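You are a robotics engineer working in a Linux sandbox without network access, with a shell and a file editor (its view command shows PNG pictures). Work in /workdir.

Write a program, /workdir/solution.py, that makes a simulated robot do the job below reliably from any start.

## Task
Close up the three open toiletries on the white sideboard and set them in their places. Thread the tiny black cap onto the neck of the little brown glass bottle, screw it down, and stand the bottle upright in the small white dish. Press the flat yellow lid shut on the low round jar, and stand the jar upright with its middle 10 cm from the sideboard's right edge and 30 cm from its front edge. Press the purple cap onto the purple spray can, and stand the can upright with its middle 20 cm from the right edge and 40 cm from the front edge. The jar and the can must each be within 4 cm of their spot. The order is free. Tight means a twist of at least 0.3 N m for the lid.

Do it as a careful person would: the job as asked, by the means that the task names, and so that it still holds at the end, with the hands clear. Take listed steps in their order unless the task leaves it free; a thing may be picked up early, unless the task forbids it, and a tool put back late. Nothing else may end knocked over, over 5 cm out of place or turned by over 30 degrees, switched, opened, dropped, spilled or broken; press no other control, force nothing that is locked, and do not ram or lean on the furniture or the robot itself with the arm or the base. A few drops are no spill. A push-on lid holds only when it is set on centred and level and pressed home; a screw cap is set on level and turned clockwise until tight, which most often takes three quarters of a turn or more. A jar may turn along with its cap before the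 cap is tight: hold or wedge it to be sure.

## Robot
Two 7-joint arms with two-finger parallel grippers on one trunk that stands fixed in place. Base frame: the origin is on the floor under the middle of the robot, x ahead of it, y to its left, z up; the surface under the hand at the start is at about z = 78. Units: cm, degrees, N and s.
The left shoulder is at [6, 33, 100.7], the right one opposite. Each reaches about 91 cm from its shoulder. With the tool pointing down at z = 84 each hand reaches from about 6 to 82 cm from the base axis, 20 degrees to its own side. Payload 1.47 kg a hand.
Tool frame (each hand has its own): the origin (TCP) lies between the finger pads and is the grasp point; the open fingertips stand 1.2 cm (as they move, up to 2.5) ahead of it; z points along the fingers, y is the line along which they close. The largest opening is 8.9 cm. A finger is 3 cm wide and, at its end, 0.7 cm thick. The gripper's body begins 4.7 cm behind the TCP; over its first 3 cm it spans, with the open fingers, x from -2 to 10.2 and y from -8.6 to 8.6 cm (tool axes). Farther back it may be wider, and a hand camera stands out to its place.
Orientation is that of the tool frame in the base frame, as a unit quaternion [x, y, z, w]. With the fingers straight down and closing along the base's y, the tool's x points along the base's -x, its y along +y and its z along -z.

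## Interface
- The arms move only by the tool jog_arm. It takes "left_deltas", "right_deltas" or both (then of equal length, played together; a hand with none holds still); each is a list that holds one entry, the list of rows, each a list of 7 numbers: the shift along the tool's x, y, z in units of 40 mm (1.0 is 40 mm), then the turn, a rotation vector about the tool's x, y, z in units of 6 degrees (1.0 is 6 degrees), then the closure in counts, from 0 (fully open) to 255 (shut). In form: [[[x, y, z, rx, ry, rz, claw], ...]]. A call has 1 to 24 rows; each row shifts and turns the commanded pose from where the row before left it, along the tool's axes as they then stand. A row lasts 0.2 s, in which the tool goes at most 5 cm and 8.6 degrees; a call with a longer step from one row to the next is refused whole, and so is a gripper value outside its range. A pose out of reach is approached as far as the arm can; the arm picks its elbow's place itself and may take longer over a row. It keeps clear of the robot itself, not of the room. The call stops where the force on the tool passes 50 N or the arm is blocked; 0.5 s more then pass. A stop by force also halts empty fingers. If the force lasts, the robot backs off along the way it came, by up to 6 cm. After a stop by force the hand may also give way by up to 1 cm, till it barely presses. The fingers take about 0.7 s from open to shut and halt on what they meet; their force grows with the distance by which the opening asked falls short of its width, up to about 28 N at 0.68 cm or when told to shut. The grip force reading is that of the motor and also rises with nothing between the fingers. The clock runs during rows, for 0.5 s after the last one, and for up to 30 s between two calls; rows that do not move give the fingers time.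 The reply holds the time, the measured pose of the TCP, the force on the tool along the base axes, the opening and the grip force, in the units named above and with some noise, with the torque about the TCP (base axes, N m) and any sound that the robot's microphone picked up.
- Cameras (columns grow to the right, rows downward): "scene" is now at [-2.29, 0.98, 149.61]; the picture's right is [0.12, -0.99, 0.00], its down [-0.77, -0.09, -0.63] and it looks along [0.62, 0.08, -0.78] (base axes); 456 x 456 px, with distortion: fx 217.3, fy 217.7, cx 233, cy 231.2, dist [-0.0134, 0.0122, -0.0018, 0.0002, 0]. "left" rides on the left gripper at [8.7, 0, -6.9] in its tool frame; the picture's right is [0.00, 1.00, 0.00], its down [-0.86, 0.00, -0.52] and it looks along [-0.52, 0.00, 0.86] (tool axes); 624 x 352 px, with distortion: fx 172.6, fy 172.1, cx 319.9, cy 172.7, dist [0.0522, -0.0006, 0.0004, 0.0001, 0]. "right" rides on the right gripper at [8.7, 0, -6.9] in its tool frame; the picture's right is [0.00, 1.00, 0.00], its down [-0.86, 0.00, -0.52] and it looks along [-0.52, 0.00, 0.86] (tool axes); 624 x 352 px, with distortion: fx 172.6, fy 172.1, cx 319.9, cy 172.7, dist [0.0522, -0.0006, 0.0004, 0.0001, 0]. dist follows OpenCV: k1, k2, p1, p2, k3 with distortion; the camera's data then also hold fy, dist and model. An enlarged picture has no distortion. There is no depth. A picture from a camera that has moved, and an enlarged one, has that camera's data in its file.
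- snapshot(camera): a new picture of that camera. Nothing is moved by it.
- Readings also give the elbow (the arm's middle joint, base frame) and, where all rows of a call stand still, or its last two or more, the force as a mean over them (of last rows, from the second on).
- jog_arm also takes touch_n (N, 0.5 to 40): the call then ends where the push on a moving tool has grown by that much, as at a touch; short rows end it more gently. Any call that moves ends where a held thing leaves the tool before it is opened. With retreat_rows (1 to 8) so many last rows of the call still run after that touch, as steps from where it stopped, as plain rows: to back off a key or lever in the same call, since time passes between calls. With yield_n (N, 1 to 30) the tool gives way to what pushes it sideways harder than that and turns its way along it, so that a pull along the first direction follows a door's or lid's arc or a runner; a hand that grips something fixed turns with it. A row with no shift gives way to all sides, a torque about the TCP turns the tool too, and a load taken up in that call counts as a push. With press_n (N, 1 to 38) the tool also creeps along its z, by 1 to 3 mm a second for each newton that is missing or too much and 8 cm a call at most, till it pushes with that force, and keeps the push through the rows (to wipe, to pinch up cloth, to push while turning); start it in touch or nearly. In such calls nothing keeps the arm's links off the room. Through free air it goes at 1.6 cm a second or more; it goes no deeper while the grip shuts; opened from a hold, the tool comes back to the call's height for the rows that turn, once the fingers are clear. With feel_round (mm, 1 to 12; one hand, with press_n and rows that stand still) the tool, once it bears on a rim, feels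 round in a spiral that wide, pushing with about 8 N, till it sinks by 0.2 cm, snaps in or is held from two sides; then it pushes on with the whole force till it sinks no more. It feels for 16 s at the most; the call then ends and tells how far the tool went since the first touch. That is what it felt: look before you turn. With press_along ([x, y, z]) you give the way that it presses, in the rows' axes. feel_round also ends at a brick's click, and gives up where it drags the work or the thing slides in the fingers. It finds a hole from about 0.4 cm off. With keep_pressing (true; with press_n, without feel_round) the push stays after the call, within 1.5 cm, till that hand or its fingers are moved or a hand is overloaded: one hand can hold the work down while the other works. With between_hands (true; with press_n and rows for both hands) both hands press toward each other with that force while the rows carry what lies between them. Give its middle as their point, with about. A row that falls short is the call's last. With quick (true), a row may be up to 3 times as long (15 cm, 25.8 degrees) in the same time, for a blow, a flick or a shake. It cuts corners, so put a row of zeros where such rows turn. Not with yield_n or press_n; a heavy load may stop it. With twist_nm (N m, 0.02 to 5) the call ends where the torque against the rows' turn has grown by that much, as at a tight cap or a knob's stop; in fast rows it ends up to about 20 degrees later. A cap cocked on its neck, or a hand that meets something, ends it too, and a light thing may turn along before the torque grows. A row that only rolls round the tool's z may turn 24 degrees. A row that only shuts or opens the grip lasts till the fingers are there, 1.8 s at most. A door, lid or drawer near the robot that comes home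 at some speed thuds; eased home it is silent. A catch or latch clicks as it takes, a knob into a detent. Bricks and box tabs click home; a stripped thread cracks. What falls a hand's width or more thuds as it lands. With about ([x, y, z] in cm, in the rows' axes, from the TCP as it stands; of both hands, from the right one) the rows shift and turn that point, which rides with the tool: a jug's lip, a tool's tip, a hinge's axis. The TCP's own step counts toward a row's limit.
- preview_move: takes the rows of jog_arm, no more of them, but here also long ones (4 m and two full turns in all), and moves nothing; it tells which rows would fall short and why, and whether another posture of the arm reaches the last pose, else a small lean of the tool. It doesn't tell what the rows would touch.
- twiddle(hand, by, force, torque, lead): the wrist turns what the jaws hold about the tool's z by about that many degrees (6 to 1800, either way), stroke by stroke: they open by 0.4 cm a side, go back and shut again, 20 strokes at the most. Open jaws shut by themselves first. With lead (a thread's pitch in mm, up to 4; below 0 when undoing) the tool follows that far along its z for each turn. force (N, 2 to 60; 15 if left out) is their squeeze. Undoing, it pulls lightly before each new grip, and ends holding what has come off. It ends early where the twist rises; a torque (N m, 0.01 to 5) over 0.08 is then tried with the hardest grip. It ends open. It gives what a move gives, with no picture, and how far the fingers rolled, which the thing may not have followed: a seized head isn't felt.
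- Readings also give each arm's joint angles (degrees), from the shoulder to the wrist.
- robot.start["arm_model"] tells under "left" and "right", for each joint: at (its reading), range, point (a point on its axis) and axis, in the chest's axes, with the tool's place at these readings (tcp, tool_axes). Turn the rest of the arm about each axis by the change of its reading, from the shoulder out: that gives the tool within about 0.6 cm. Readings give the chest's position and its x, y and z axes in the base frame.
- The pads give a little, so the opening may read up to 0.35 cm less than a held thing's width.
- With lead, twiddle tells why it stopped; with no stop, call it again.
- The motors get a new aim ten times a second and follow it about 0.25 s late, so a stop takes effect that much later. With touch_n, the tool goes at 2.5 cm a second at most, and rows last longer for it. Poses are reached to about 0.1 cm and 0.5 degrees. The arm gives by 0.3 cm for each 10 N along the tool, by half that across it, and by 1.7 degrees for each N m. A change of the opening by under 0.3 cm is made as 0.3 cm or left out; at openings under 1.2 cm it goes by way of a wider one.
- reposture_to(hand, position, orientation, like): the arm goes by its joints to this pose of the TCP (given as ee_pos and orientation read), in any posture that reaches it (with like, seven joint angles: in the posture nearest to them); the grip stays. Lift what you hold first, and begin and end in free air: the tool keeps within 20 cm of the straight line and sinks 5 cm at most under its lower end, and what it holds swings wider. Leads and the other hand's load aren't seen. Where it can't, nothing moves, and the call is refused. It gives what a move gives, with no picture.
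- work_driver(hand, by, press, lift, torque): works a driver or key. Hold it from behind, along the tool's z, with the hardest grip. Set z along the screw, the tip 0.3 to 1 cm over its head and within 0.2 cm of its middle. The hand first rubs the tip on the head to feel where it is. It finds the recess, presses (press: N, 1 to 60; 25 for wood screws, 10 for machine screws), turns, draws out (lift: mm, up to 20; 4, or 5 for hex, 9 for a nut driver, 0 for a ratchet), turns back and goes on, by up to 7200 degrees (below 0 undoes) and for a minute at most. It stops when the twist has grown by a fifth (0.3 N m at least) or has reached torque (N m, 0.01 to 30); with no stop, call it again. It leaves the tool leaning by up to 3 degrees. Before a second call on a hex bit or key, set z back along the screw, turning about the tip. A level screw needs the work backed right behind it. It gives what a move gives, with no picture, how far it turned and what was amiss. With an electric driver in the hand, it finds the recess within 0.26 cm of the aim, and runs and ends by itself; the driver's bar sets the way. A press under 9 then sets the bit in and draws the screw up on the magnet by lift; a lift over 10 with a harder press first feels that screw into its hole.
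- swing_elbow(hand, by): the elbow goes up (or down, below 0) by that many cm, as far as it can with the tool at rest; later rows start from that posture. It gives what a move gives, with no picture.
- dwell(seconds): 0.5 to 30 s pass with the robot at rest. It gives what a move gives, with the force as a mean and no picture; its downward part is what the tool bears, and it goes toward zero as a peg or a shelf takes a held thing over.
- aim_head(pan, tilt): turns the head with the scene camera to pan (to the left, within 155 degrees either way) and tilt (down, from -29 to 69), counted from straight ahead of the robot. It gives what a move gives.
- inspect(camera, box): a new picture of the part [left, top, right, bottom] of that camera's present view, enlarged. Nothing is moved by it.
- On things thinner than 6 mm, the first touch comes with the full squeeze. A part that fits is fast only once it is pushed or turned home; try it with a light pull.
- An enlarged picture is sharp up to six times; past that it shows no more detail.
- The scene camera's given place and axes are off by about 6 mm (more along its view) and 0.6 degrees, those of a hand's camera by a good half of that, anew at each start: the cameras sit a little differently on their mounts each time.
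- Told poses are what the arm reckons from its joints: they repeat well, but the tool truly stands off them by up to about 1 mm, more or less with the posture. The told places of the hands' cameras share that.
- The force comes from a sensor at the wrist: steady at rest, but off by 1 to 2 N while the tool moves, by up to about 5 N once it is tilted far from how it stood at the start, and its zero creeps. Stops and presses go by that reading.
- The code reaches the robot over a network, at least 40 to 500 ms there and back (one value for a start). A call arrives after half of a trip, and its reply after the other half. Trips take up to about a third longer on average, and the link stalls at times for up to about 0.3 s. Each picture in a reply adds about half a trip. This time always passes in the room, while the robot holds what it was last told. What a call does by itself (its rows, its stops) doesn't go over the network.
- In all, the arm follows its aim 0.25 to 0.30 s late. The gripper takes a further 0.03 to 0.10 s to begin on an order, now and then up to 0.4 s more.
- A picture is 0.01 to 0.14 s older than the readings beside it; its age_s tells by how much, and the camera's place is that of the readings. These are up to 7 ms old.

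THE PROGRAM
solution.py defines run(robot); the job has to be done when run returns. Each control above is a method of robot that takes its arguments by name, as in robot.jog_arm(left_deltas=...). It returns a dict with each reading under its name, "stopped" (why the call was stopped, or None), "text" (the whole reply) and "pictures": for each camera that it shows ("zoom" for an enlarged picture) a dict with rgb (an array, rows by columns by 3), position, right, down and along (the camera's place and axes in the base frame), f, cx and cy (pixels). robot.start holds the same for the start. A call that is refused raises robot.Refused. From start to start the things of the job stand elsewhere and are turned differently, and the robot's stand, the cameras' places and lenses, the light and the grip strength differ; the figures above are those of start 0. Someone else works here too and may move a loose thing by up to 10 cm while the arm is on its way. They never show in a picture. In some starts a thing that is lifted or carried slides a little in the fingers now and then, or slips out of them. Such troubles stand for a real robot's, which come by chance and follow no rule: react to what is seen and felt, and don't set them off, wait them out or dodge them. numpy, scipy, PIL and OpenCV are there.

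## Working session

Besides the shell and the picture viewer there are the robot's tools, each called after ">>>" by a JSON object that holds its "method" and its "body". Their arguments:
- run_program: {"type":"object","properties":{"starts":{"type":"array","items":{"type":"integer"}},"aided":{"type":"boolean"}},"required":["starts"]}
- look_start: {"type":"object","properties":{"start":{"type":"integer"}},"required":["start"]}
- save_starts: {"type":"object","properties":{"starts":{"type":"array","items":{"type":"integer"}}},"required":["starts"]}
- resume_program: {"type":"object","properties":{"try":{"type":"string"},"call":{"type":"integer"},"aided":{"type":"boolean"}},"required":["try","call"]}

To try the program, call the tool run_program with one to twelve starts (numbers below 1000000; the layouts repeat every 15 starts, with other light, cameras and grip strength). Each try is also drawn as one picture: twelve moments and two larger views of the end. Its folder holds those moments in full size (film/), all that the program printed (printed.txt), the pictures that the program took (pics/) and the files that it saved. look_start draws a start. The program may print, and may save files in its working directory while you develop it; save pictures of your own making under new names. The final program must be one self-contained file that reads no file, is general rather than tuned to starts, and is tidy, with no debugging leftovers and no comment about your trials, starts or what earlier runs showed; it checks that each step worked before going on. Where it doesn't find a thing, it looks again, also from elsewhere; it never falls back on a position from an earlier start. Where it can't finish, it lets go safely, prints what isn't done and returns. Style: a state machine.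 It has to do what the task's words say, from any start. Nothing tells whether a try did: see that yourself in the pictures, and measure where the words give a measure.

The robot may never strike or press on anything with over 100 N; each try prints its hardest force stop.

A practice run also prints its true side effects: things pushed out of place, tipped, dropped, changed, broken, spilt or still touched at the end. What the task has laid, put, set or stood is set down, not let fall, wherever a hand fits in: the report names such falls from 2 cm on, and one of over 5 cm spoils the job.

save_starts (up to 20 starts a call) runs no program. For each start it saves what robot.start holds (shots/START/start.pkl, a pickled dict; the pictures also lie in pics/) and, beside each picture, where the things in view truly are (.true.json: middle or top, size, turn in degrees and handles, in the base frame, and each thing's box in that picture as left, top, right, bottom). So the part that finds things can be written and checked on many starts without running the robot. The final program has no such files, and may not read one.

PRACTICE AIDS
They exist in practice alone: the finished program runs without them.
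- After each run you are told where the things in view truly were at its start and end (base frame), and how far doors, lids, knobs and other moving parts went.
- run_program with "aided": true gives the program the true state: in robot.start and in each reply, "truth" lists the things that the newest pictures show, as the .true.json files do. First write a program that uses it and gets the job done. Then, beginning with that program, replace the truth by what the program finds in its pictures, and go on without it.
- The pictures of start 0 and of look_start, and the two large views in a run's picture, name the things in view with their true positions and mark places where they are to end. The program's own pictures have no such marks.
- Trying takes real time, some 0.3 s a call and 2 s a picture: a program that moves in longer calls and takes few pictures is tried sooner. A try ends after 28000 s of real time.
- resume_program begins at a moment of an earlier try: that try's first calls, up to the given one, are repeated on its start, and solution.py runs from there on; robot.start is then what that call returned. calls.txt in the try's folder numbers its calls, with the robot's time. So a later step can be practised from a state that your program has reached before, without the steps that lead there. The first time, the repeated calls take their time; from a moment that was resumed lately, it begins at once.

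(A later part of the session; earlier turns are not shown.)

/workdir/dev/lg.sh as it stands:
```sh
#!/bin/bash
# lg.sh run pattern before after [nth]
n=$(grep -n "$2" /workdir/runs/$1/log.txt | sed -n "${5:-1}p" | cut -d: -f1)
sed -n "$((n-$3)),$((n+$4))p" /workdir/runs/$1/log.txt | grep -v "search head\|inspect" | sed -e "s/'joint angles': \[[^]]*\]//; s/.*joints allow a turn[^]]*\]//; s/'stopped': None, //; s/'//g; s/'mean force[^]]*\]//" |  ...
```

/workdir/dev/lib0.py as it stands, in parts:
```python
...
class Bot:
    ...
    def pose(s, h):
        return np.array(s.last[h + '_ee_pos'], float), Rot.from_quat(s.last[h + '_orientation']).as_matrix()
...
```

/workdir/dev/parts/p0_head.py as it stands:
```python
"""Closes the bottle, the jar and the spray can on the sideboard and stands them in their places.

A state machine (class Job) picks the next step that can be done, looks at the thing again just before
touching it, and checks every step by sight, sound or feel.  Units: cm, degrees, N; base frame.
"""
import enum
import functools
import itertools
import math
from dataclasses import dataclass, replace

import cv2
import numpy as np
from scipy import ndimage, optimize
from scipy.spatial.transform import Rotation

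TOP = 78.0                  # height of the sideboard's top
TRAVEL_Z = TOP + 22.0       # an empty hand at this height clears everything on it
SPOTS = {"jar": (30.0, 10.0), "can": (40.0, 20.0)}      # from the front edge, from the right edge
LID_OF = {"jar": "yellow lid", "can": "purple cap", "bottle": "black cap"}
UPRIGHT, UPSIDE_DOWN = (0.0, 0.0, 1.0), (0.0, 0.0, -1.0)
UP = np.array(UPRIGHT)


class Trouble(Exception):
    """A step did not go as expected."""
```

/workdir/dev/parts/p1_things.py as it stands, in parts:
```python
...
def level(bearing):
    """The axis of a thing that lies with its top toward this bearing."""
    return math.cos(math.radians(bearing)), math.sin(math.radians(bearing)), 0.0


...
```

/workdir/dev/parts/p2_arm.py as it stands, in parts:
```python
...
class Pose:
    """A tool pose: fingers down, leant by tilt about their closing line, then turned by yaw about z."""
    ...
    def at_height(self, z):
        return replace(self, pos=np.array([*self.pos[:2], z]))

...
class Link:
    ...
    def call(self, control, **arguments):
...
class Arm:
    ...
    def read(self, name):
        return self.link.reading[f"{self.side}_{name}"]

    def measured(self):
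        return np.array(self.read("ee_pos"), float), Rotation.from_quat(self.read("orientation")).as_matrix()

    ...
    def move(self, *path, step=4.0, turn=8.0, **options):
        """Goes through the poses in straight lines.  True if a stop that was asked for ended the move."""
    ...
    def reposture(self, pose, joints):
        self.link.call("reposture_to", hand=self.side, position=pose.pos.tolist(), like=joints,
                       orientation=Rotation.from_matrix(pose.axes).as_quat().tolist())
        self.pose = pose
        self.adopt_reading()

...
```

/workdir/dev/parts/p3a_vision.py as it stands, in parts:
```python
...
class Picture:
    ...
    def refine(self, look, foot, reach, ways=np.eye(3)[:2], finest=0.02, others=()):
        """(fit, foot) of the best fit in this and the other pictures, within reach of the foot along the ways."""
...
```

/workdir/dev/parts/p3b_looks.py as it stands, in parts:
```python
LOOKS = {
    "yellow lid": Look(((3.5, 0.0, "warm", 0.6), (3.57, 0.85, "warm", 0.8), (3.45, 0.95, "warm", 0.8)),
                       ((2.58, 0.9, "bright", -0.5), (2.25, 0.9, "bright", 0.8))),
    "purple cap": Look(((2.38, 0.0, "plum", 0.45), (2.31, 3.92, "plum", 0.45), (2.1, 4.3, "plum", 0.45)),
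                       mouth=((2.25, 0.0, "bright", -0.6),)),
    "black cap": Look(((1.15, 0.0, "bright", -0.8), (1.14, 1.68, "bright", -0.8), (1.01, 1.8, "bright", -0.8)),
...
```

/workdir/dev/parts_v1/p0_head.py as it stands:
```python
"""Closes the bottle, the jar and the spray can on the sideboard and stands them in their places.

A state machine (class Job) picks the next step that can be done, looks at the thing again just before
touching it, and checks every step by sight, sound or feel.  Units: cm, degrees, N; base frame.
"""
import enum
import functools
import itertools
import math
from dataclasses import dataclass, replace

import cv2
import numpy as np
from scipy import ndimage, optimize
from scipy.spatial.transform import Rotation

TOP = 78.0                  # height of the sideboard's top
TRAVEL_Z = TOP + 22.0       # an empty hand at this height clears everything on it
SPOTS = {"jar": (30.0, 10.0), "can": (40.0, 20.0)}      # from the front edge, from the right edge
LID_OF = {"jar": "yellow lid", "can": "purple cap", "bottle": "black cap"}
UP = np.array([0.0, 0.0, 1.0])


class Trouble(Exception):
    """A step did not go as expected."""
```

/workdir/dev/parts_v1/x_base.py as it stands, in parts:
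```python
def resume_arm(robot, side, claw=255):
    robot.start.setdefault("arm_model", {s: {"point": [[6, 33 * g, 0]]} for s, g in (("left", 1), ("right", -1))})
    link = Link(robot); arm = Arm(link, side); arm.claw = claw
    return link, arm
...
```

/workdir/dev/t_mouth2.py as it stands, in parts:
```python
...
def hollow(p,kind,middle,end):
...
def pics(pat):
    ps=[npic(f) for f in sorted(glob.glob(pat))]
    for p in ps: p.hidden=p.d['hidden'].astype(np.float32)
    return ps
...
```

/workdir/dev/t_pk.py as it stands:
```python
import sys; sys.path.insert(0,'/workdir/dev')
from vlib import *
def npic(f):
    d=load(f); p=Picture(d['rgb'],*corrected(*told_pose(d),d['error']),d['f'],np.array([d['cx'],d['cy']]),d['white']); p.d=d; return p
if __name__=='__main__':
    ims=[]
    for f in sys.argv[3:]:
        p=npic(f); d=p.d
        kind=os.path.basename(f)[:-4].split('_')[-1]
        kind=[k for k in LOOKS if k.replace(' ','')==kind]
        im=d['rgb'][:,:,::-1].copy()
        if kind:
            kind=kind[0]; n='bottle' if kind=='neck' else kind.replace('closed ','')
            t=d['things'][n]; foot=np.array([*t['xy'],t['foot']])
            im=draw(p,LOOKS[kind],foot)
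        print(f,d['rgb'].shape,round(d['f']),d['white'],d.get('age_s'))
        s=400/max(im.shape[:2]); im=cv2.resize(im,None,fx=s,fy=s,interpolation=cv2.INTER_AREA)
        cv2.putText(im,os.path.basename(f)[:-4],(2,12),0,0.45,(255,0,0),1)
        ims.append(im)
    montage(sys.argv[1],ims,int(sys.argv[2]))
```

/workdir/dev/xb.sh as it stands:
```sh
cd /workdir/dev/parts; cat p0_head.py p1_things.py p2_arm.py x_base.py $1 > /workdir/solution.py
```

```bash
cd /workdir; n=$(grep -n "TROUBLE the right arm did not" runs/034_start3/log.txt | head -1 | cut -d: -f1); sed -n "$((n-32)),$((n+24))p" runs/034_start3/log.txt | sed -e "s/'wrist_force.*'joint/ joint/" | grep -v "^    right joints allow" | cut -c1-260; cd dev; python t_pose.py '034*'
```

```text
    {'stopped': None, 'time_s': 316.4, 'ee_pos': [42.91, -12.37, 103.6],  joint angles': [111.3, -32.9, -55.0, 123.1, -51.2, 85.3, -73.8]}
#134 jog_arm {'right_deltas': '4 rows sum [5.32, 14.75, 1.65, 0.0, 0.0, 0.0] claw 118'}
    {'stopped': None, 'time_s': 318.1, 'ee_pos': [48.26, 1.99, 99.99],  joint angles': [172.4, -26.4, -110.2, 97.9, -49.9, 81.1, -70.8]}
#135 inspect {'camera': 'right', 'box': [257, 0, 382, 125]}
@ sight right black cap 3.0 fit 0.53 [49.04  1.19]  [0.09 0.07]
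#136 jog_arm {'right_deltas': '4 rows sum [5.85, -0.21, 12.48, 0.0, 0.0, 0.0] claw 118'}
    {'stopped': None, 'time_s': 320.2, 'ee_pos': [47.99, 1.85, 86.13],  joint angles': [173.6, -40.5, -113.2, 107.9, -66.2, 73.4, -56.7]}
#137 inspect {'camera': 'right', 'box': [279, 116, 360, 187]}
@ sight right black cap 0.9 fit 0.60 [48.79  1.37]  [ 0.2  -0.02]
#138 jog_arm {'right_deltas': '1 rows sum [-0.13, -0.01, 0.06, 0.0, 0.0, 0.0] claw 118'}
    {'stopped': None, 'time_s': 321.6, 'ee_pos': [48.1, 1.75, 86.13],  joint angles': [173.4, -40.4, -113.2, 108.0, -66.2, 73.2, -56.8]}
#139 jog_arm {'right_deltas': '1 rows sum [-0.06, 0.09, -0.07, 0.07, -0.39, -0.14] claw 118'}
    {'stopped': None, 'time_s': 322.6, 'ee_pos': [48.19, 1.75, 86.23],  joint angles': [173.9, -40.6, -113.4, 107.4, -66.2, 73.9, -57.1]}
@ STATE take 322.6 ('black cap', 'right', 25.0, [48.5, -2.0, 78.0], 'h 5.11', 'turned 0')
#140 jog_arm {'right_deltas': '11 rows sum [2.16, 0.0, 4.62, 0.0, 0.0, 0.0] claw 118', 'touch_n': 5}
    {'stopped': None, 'time_s': 325.6, 'ee_pos': [48.17, 1.85, 81.1],  joint angles': [175.2, -47.8, -115.2, 108.1, -73.8, 73.4, -52.2]}
#141 jog_arm {'right_deltas': '1 rows sum [0.0, 0.0, 0.0, 0.0, 0.0, 0.0] claw 255'}
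    {'stopped': None, 'time_s': 327.6, 'ee_pos': [48.17, 1.84, 81.1],  joint angles': [175.2, -47.8, -115.2, 108.2, -73.8, 73.4, -52.2]}
@ STATE carry 327.6 ('black cap', 'right', 25.0, [48.5, -2.0, 78.0], 'h -0.02', 'turned 0')
#142 jog_arm {'right_deltas': '7 rows sum [-2.74, 0.0, -5.87, 0.0, 0.0, 0.0] claw 255'}
    {'stopped': None, 'time_s': 330.0, 'ee_pos': [48.17, 1.86, 87.59],  joint angles': [171.6, -42.8, -108.7, 106.5, -67.8, 77.9, -57.0]}
#143 jog_arm {'right_deltas': '24 rows sum [-2.39, 1.51, 1.11, 58.28, 0.0, 124.97] claw 255'}
    {'stopped': None, 'time_s': 332.1, 'ee_pos': [48.46, 0.75, 87.59],  joint angles': [175.5, -70.6, -90.2, 90.3, -81.4, 112.6, -26.0]}
    right hand out of reach, approached as far as the arm can: row 7 (row 7: joint 1 at its end (1 is at the shoulder); short by 0.1 cm and 6.0 degrees) | right joints allow a turn about the tool's z of: [200.0, -150.0]
@ TROUBLE the right arm did not get there: it fell short
@ STATE recover 332.1 ('black cap', 'right', 25.0, [48.5, -2.0, 78.0], 'h 6.47', 'turned 0')
#144 jog_arm {'right_deltas': '1 rows sum [0.0, 0.0, 0.0, 0.0, 0.0, 0.0] claw 255'}
    {'stopped': None, 'time_s': 333.1, 'ee_pos': [48.42, 0.77, 87.59],  joint angles': [175.4, -70.6, -90.2, 90.3, -81.3, 112.5, -26.0]}
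@ STATE survey 333.1 
#145 jog_arm {'right_deltas': '24 rows sum [-33.78, -28.03, -8.57, 35.64, 0.09, 75.98] claw 255'}
    {'stopped': None, 'time_s': 334.1, 'ee_pos': [48.54, 0.59, 89.69],  joint angles': [175.1, -70.1, -87.7, 89.2, -80.9, 114.6, -26.4]}
    right hand out of reach, approached as far as the arm can: row 1 (row 1: joint 1 at its end (1 is at the shoulder); short by 1.0 cm and 0.0 degrees) | right joints allow a turn about the tool's z of: [200.0, -140.0]
@ TROUBLE the right arm did not get there: it fell short
@ STATE recover 334.1 ('black cap', 'right', 25.0, [48.5, -2.0, 78.0], 'h 8.57', 'turned 0')
#146 jog_arm {'right_deltas': '1 rows sum [0.0, 0.0, 0.0, 0.0, 0.0, 0.0] claw 255'}
    {'stopped': None, 'time_s': 335.1, 'ee_pos': [48.52, 0.63, 89.71],  joint angles': [175.2, -70.1, -87.7, 89.2, -80.9, 114.6, -26.4]}
@ STATE survey 335.1 
#147 jog_arm {'right_deltas': '24 rows sum [-33.62, -27.46, -6.83, 38.3, -0.35, 82.8] claw 255'}
    {'stopped': None, 'time_s': 336.1, 'ee_pos': [48.63, 0.47, 91.16],  joint angles': [175.2, -62.8, -92.7, 88.5, -74.3, 110.0, -28.3]}
    right hand out of reach, approached as far as the arm can: row 1 (row 1: joint 1 at its end (1 is at the shoulder); short by 2.0 cm and 0.0 degrees) | right joints allow a turn about the tool's z of: [200.0, -140.0]
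@ TROUBLE the right arm did not get there: it fell short
@ STATE recover 336.1 ('black cap', 'right', 25.0, [48.5, -2.0, 78.0], 'h 10.04', 'turned 0')
#148 jog_arm {'right_deltas': '1 rows sum [0.0, 0.0, 0.0, 0.0, 0.0, 0.0] claw 255'}
    {'stopped': None, 'time_s': 337.1, 'ee_pos': [48.62, 0.45, 91.15],  joint angles': [175.1, -62.8, -92.7, 88.6, -74.3, 110.1, -28.3]}
@ STATE survey 337.1 
#149 jog_arm {'right_deltas': '24 rows sum [-32.91, -27.52, -5.54, 38.3, -0.35, 82.8] claw 255'}
034_start3/081_blackcap.pkl            true 90  | lie 0.34 rev 0.33 up 0.21 down 0.19 [0.2 0.1]
034_start3/093_blackcap.pkl            true 90  | lie 0.32 rev 0.32 up 0.21 down 0.18 [0.2 0.1]
034_start3/105_blackcap.pkl            true 90  | lie 0.34 rev 0.33 up 0.21 down 0.18 [0.2 0.1]
034_start3/117_blackcap.pkl            true 90  | lie 0.31 rev 0.31 up 0.21 down 0.18 [0.2 0.2]
034_start3/129_blackcap.pkl            true 90  | lie 0.34 rev 0.32 up 0.21 down 0.18 [0.2 0.1]
034_start3/212_purplecap.pkl           true 90  | lie 0.44 rev 0.32 up 0.16 down 0.16 [0.1 0.1]
034_start3/240_purplecap.pkl           true 180  | down 0.49 lie 0.25 up 0.23 [0.1 0. ]
034_start3/250_can.pkl                 true 0  | up 0.36 C-up 0.30 lie 0.12 C-lie 0.10 [0.2 0. ]
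034_start3/260_bottle.pkl              true 0  | up 0.49 C-up 0.33 lie 0.18 C-lie 0.17 [0.2 0.1]
034_start3/272_jar.pkl                 true 0  | up 0.58 lie 0.23 C-lie 0.18 C-up 0.14 [0.  0.1]
034_start3/282_yellowlid.pkl           true 0  | up 0.57 [0. 0.]
034_start3/294_purplecap.pkl           true 180  | down 0.47 lie 0.25 up 0.24 [0.1 0.1]
034_start3/306_dish.pkl                true 0  | up 0.47 [0.1 0.1]
034_start3/337_purplecap.pkl           true 90  | lie 0.43 rev 0.30 up 0.18 down 0.16 [0.1 0. ]
034_start3/365_purplecap.pkl           true 0  | up 0.45 down 0.22 lie 0.18 [0.1 0. ]
034_start3/404_closedcan.pkl           true 0 closed | C-up 0.44 up 0.30 lie 0.12 C-lie 0.10 [0.1 0.1]
034_start3/434_closedcan.pkl           true 90  | C-lie 0.29 lie 0.28 C-rev 0.27 rev 0.25 C-up 0.10 up 0.10 [-0.5 -0.1]
034_start3/474_closedjar.pkl           true 0 closed | C-up 0.58 up 0.40 lie 0.33 C-lie 0.22 [0.  0.1]
034_start5/064_can.pkl                 true 0  | up 0.36 C-up 0.29 lie 0.13 C-lie 0.12 [0.1 0. ]
034_start5/074_bottle.pkl              true 0  | up 0.46 C-up 0.30 lie 0.18 C-lie 0.17 [ 0.1 -0. ]
034_start5/086_jar.pkl                 true 0  | up 0.58 lie 0.22 C-lie 0.18 C-up 0.13 [0.1 0.1]
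034_start5/096_yellowlid.pkl           true 0  | up 0.59 [0.1 0. ]
034_start5/108_purplecap.pkl           true 0  | up 0.47 down 0.19 lie 0.16 [0.1 0. ]
034_start5/118_dish.pkl                true 0  | up 0.38 [0.2 0.1]
034_start5/128_blackcap.pkl            true 0  | up 0.59 down 0.41 lie 0.27 [0.1 0. ]
034_start5/168_closedcan.pkl           true 0 closed | C-up 0.44 up 0.28 lie 0.12 C-lie 0.11 [ 0.1 -0. ]
034_start5/198_closedcan.pkl           true 90  | C-lie 0.26 rev 0.23 lie 0.22 C-rev 0.21 C-up 0.11 up 0.10 [-0.  1.]
034_start5/238_closedjar.pkl           true 0 closed | C-up 0.57 up 0.38 lie 0.32 C-lie 0.22 [0.2 0. ]
034_start5/278_closedcan.pkl           true 90  | C-lie 0.26 rev 0.24 lie 0.22 C-rev 0.22 C-up 0.11 up 0.10 [-0.1  0.9]
034_start5/317_closedcan.pkl           true 0 closed | C-up 0.45 up 0.29 lie 0.13 C-lie 0.12 [0.1 0. ]
034_start5/439_closedbottle.pkl        true 0 closed | C-up 0.48 up 0.29 C-lie 0.19 lie 0.16 [0.2 0.1]
034_start5/469_closedbottle.pkl        true 96  | C-lie 0.34 lie 0.33 rev 0.19 C-rev 0.18 C-up 0.12 up 0.09 [-0.   0.2]
034_start5/500_closedbottle.pkl        true 0 closed | C-up 0.46 up 0.28 C-lie 0.17 lie 0.15 [0.2 0.1]
```

```bash
cd /workdir/dev; cat > parts/x3.py <<'E'
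def run(robot):
    link, arm = resume_arm(robot, "right")
    def tell(tag): print(tag, np.round(arm.measured()[0], 1), round(arm.pose.yaw), np.round(arm.read("joint angles")).astype(int).tolist(), arm.read("elbow"), arm.read("opening"), link.reading["time_s"])
    tell("start")
    goal = Pose(np.array([49.3, -1.9, 87.6]), -173.8 + 360 * round((arm.pose.yaw + 36) / 360), 25.0)
    for k in range(3):
        try:
            arm.move(goal, step=0.6, turn=2.0); tell("slow ok"); break
        except Trouble as t: tell("slow short")
    try: arm.move(arm.pose.at_height(105.0), step=0.6); tell("rise ok")
    except Trouble as t: tell("rise short")
    link.call("swing_elbow", hand="right", by=-6.0); tell("swung")
    j = np.array(arm.read("joint angles"))
    j[:3] = j[0] - 180 * np.sign(j[0]), -j[1], j[2] - 180 * np.sign(j[2])
    arm.reposture(arm.pose, j.tolist()); tell("unwound")
    print([l for l in link.reading["text"].split("\n") if not l.startswith(("left_", "right_", "time_s", "chest", "head", "truth"))])
E
bash xb.sh x3.py; cd ..; dev/lg.sh 034_start3 "TROUBLE the hand met" 14 1;  dev/lg.sh 034_start5 "TROUBLE the hand met" 6 1; grep -B7 "TROUBLE the left arm did not" runs/034_start5/log.txt | sed -e "s/'wrist_force.*'joint/ joint/" | cut -c1-250;  cd runs/034_start3; python ../../dev/t_pk.py a 4 081_exam* 434_exam* >/dev/null
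```

```text
    {time_s: 1042.6, ee_pos: [50.39, 26.19, 88.59], wrist_force: [0.0, -1.7, -0.3], ft_torque: [0.12, -0.07, 0.24], opening: 7.21, grip_force: 0.0, }
@ sight right closed can 0.9 fit 0.57 [51.24 26.98]  [-1.04  0.28]
#481 jog_arm {right_deltas: 1 rows sum [-0.02, 0.04, -0.03, 0.0, 0.0, 0.0] claw 48}
    {time_s: 1044.0, ee_pos: [50.39, 26.12, 88.49], wrist_force: [-0.6, -1.6, -0.5], ft_torque: [0.11, -0.12, 0.24], opening: 7.21, grip_force: 0.0, }
#482 jog_arm {right_deltas: 1 rows sum [-0.28, -0.98, -0.04, -0.1, 0.53, -0.01] claw 48}
    {time_s: 1045.0, ee_pos: [50.4, 27.05, 88.28], wrist_force: [-0.4, -1.9, -0.5], ft_torque: [0.11, -0.09, 0.26], opening: 7.21, grip_force: 0.1, }
@ STATE take 1045.0 (closed can, right, -65.0, [48.5, -11.0, 78.0], h 7.52, turned 0)
#483 jog_arm {right_deltas: 15 rows sum [-6.8, 0.0, 3.17, 0.0, 0.0, 0.0] claw 48, touch_n: 5}
    {stopped: "stopped in row 15 (right hand): the force on the tool changed by as much as was asked; the commanded pose now lies on the rows line, as far along as the tool got", time_s: 1048.7, ee_pos: [50.36, 27.16, 82.41], wrist_force: [-0.4, -1.9, 0.5], ft
 | stopped in row 15 (right hand): the force on the tool changed by as much as was asked; the commanded pose now lies on the rows line, as far along as the tool got
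@ TROUBLE the hand met something on its way down to the can
@ STATE recover 1048.7 (closed can, right, -65.0, [48.5, -11.0, 78.0], h 1.65, turned 0)
    {time_s: 587.9, ee_pos: [46.55, 23.2, 88.23], wrist_force: [-0.7, -0.4, 0.1], ft_torque: [0.0, -0.03, 0.11], opening: 7.21, grip_force: 0.1, }
@ STATE take 587.9 (closed can, right, -65.0, [51.6, 0.2, 78.0], h 7.47, turned 0)
#265 jog_arm {right_deltas: 15 rows sum [-6.8, 0.0, 3.17, 0.0, 0.0, 0.0] claw 48, touch_n: 5}
    {stopped: "stopped in row 14 (right hand): the force on the tool changed by as much as was asked; the commanded pose now lies on the rows line, as far along as the tool got", time_s: 591.5, ee_pos: [46.58, 23.15, 82.4], wrist_force: [-0.6, -0.5, 1.2], ft_t
 | stopped in row 14 (right hand): the force on the tool changed by as much as was asked; the commanded pose now lies on the rows line, as far along as the tool got
@ TROUBLE the hand met something on its way down to the can
@ STATE recover 591.5 (closed can, right, -65.0, [51.6, 0.2, 78.0], h 1.64, turned 0)
#302 jog_arm {'left_deltas': '7 rows sum [-0.08, -25.29, 6.55, 0.0, 0.0, 0.0] claw 0'}
    {'stopped': None, 'time_s': 681.0, 'ee_pos': [40.0, -1.63, 99.92],  joint angles': [150.2, -44.6, -80.8, 106.0, -44.0, 85.1, -92.6]}
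    left joints allow a turn about the tool's z of: [90.0, -290.0]
#303 inspect {'camera': 'left', 'box': [212, 127, 423, 311]}
#304 jog_arm {'left_deltas': '15 rows sum [7.35, -12.07, 0.0, 0.0, 0.0, -90.0] claw 0'}
    {'stopped': None, 'time_s': 685.2, 'ee_pos': [48.8, -7.89, 99.97],  joint angles': [175.4, -54.0, -94.3, 77.1, -54.1, 94.2, -8.0]}
    left hand out of reach, approached as far as the arm can: row 14 (row 14: joint 1 at its end (1 is at the shoulder); short by 1.2 cm and 0.0 degrees) | left joints allow a turn about the tool's z of: [170.0, -180.0]
@ TROUBLE the left arm did not get there: it fell short
```

>>> {"method": "resume_program", "body": {"try": "034_start3", "call": 142}}

```text
start 3: the program crashed; ended at 358 s after 8 calls; force stops 0; side effects: essential oil/cap is still touched; picture: runs/035_start3/film.png
truly, at the start (base frame, cm): oil dropper bottle middle [61.0, 6.1, 82.0], turned -155.0 degrees; trinket dish middle [77.3, -4.3, 79.2], turned 4.0 degrees; body butter jar middle [62.5, -17.6, 80.5], turned -180.0 degrees; white sideboard top top [73.0, 40.0, 78.0], turned -90.0 degrees; hair spray can middle [52.3, 24.2, 85.7], turned 50.0 degrees; lid middle [51.0, 15.0, 80.1], turned -90.0 degrees; lid middle [51.0, -15.0, 78.5], turned -90.0 degrees; lid middle [52.0, 0.0, 78.9], turned -90.0 degrees
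truly, at the end (base frame, cm): oil dropper bottle middle [61.0, 6.1, 82.0], turned -155.0 degrees; trinket dish middle [77.3, -4.3, 79.2], turned 4.0 degrees; body butter jar middle [62.5, -17.6, 80.5], turned -180.0 degrees; white sideboard top top [73.0, 40.0, 78.0], turned -90.0 degrees; hair spray can middle [52.3, 24.2, 85.7], turned 50.0 degrees; lid middle [49.2, -2.8, 101.7], turned -82.0 degrees; lid middle [51.0, -15.0, 78.5], turned -90.0 degrees; lid middle [51.0, 15.0, 80.1], turned -90.0 degrees
truly, parts that move: sideboard right door turns from 0 (shut) to 88 (open) degrees: 0 at the start, 0 to 0 on the way, 0 at the end; sideboard top drawer slides from 0 (shut) to 400 (open) mm: 0 at the start, 0 to 0 on the way, 0 at the end
start [48.2  1.9 87.6] -36 [172, -43, -109, 106, -68, 78, -57] [27.6, -31.21, 121.09] 2.35 330.0
slow short [50.2 -2.1 87.9] -111 [175, -72, -91, 77, -71, 116, 4] [34.3, -30.09, 109.5] 2.35 341.3
slow ok [49.4 -2.  87.6] -174 [167, -76, -91, 75, -54, 107, 59] [34.81, -34.31, 107.9] 2.35 349.3
rise short [ 49.8  -2.7 103.5] -173 [176, -61, -90, 54, -45, 122, 55] [31.99, -29.82, 114.89] 2.35 356.7
swung [ 49.8  -2.7 103.6] -173 [176, -61, -90, 54, -45, 122, 55] [32.01, -29.69, 114.88] 2.35 357.8
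Traceback (most recent call last):
  File "solution.py", line 409, in run
    arm.reposture(arm.pose, j.tolist()); tell("unwound")
    ~~~~~~~~~~~~~^^^^^^^^^^^^^^^^^^^^^^
  File "solution.py", line 380, in reposture
    self.link.call("reposture_to", hand=self.side, position=pose.pos.tolist(), like=joints,
    ~~~~~~~~~~~~~~^^^^^^^^^^^^^^^^^^^^^^^^^^^^^^^^^^^^^^^^^^^^^^^^^^^^^^^^^^^^^^^^^^^^^^^^^
  File "solution.py", line 212, in call
    raise Trouble(f"{control} was refused: {refusal}") from None
<run_path>.Trouble: reposture_to was refused: it found no way there; nothing moved
```

View /workdir/view/a.png

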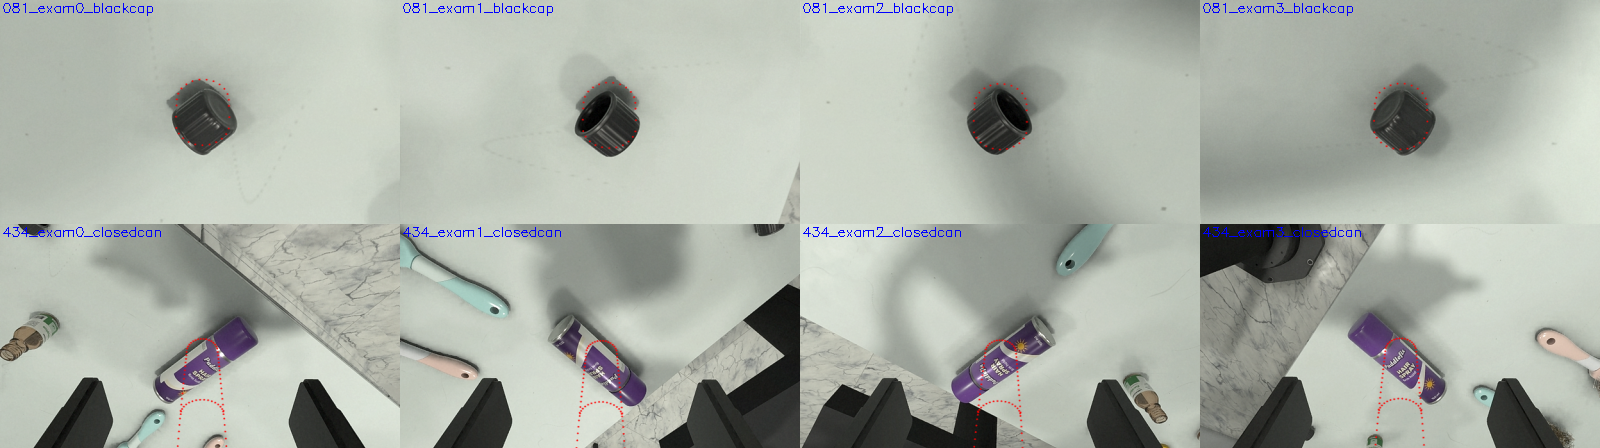

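```bash
cd /workdir/dev; cat > t_mouth3.py <<'E'
from t_mouth2 import *
import itertools
fs=sorted(glob.glob('/workdir/runs/03[3-9]*/*exam0_blackcap.pkl'))
fs=[fs[0],fs[1],fs[3],fs[-1]]
for f in fs:
    ps=pics(f.replace('exam0','exam?')); t=ps[0].d['truth']['black cap']; c=np.array([*t['centre'][:2],TOP])
    print(f[14:],t['tilt'])
    for finest in (0.08,0.15):
      for r,st in ((None,0),(0.8,-0.3),(0.86,-0.3),(0.93,-0.3),(0.98,-0.3)):
        L=replace(LOOKS['black cap'],mouth=((r,0.0,'bright',st),) if r else ())
        out=[]
        for ax in [UPRIGHT,UPSIDE_DOWN,level(t['yaw']-90),level(t['yaw']+90)]:
            out.append('%.2f'%ps[0].refine(replace(L,axis=ax),c,1.2,finest=finest,others=ps[1:])[0])
        print('   ',finest,r,out)
    for ax in ([UPRIGHT] if not t['tilt'] else [level(t['yaw']-90),level(t['yaw']+90)]):
        foot=ps[0].refine(replace(L,axis=ax),c,1.2,finest=0.08,others=ps[1:])[1]
        mid=foot+UP*(0.9 if ax[2] else 1.2)
        print('     hollow',[np.round(h,2).tolist() for h in (hollow(p,'black cap',mid,np.array(ax)) for p in ps) if h[0]>0.15])
E
python t_mouth3.py
```

```text
033_start14/296_exam0_blackcap.pkl 90
    0.08 None ['0.25', '0.28', '0.44', '0.43']
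    0.08 0.8 ['0.25', '0.19', '0.43', '0.41']
    0.08 0.86 ['0.25', '0.20', '0.45', '0.42']
    0.08 0.93 ['0.25', '0.21', '0.48', '0.41']
    0.08 0.98 ['0.25', '0.23', '0.49', '0.41']
    0.15 None ['0.36', '0.41', '0.58', '0.56']
    0.15 0.8 ['0.36', '0.28', '0.59', '0.50']
    0.15 0.86 ['0.36', '0.29', '0.61', '0.49']
    0.15 0.93 ['0.36', '0.31', '0.62', '0.50']
    0.15 0.98 ['0.36', '0.34', '0.63', '0.51']
     hollow [[0.34, -1.1, -1.07], [0.46, -1.25, -1.21]]
     hollow [[0.45, -1.83, -1.24], [0.32, -1.97, -1.39]]
034_start3/081_exam0_blackcap.pkl 90
    0.08 None ['0.22', '0.24', '0.35', '0.33']
    0.08 0.8 ['0.22', '0.17', '0.38', '0.34']
    0.08 0.86 ['0.22', '0.18', '0.38', '0.34']
    0.08 0.93 ['0.22', '0.22', '0.37', '0.36']
    0.08 0.98 ['0.22', '0.21', '0.36', '0.38']
    0.15 None ['0.34', '0.37', '0.47', '0.47']
    0.15 0.8 ['0.34', '0.25', '0.44', '0.49']
    0.15 0.86 ['0.34', '0.27', '0.44', '0.51']
    0.15 0.93 ['0.34', '0.28', '0.44', '0.52']
    0.15 0.98 ['0.34', '0.31', '0.45', '0.53']
     hollow [[0.4, -2.11, -1.09], [0.4, -2.1, -1.27]]
     hollow [[0.39, -0.95, -1.21], [0.39, -1.24, -1.37]]
034_start3/105_exam0_blackcap.pkl 90
    0.08 None ['0.21', '0.24', '0.34', '0.36']
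    0.08 0.8 ['0.21', '0.17', '0.38', '0.32']
    0.08 0.86 ['0.21', '0.18', '0.38', '0.34']
    0.08 0.93 ['0.21', '0.19', '0.37', '0.37']
    0.08 0.98 ['0.21', '0.21', '0.37', '0.40']
    0.15 None ['0.32', '0.37', '0.46', '0.46']
    0.15 0.8 ['0.32', '0.25', '0.45', '0.47']
    0.15 0.86 ['0.32', '0.26', '0.45', '0.49']
    0.15 0.93 ['0.32', '0.28', '0.44', '0.51']
    0.15 0.98 ['0.32', '0.30', '0.45', '0.52']
     hollow [[0.4, -2.06, -1.26], [0.4, -2.12, -1.24]]
     hollow [[0.39, -0.93, -1.22], [0.39, -1.25, -1.35]]
034_start5/128_exam0_blackcap.pkl 0
    0.08 None ['0.58', '0.58', '0.29', '0.28']
    0.08 0.8 ['0.58', '0.50', '0.27', '0.25']
    0.08 0.86 ['0.58', '0.47', '0.26', '0.26']
    0.08 0.93 ['0.58', '0.44', '0.25', '0.25']
    0.08 0.98 ['0.58', '0.44', '0.26', '0.25']
    0.15 None ['0.66', '0.65', '0.38', '0.39']
    0.15 0.8 ['0.66', '0.55', '0.34', '0.35']
    0.15 0.86 ['0.66', '0.54', '0.34', '0.35']
    0.15 0.93 ['0.66', '0.53', '0.34', '0.35']
    0.15 0.98 ['0.66', '0.56', '0.34', '0.35']
     hollow [[0.8, -1.01, -0.95], [0.8, -0.89, -1.1], [0.8, -1.18, -1.16], [0.8, -1.16, -1.23]]
```

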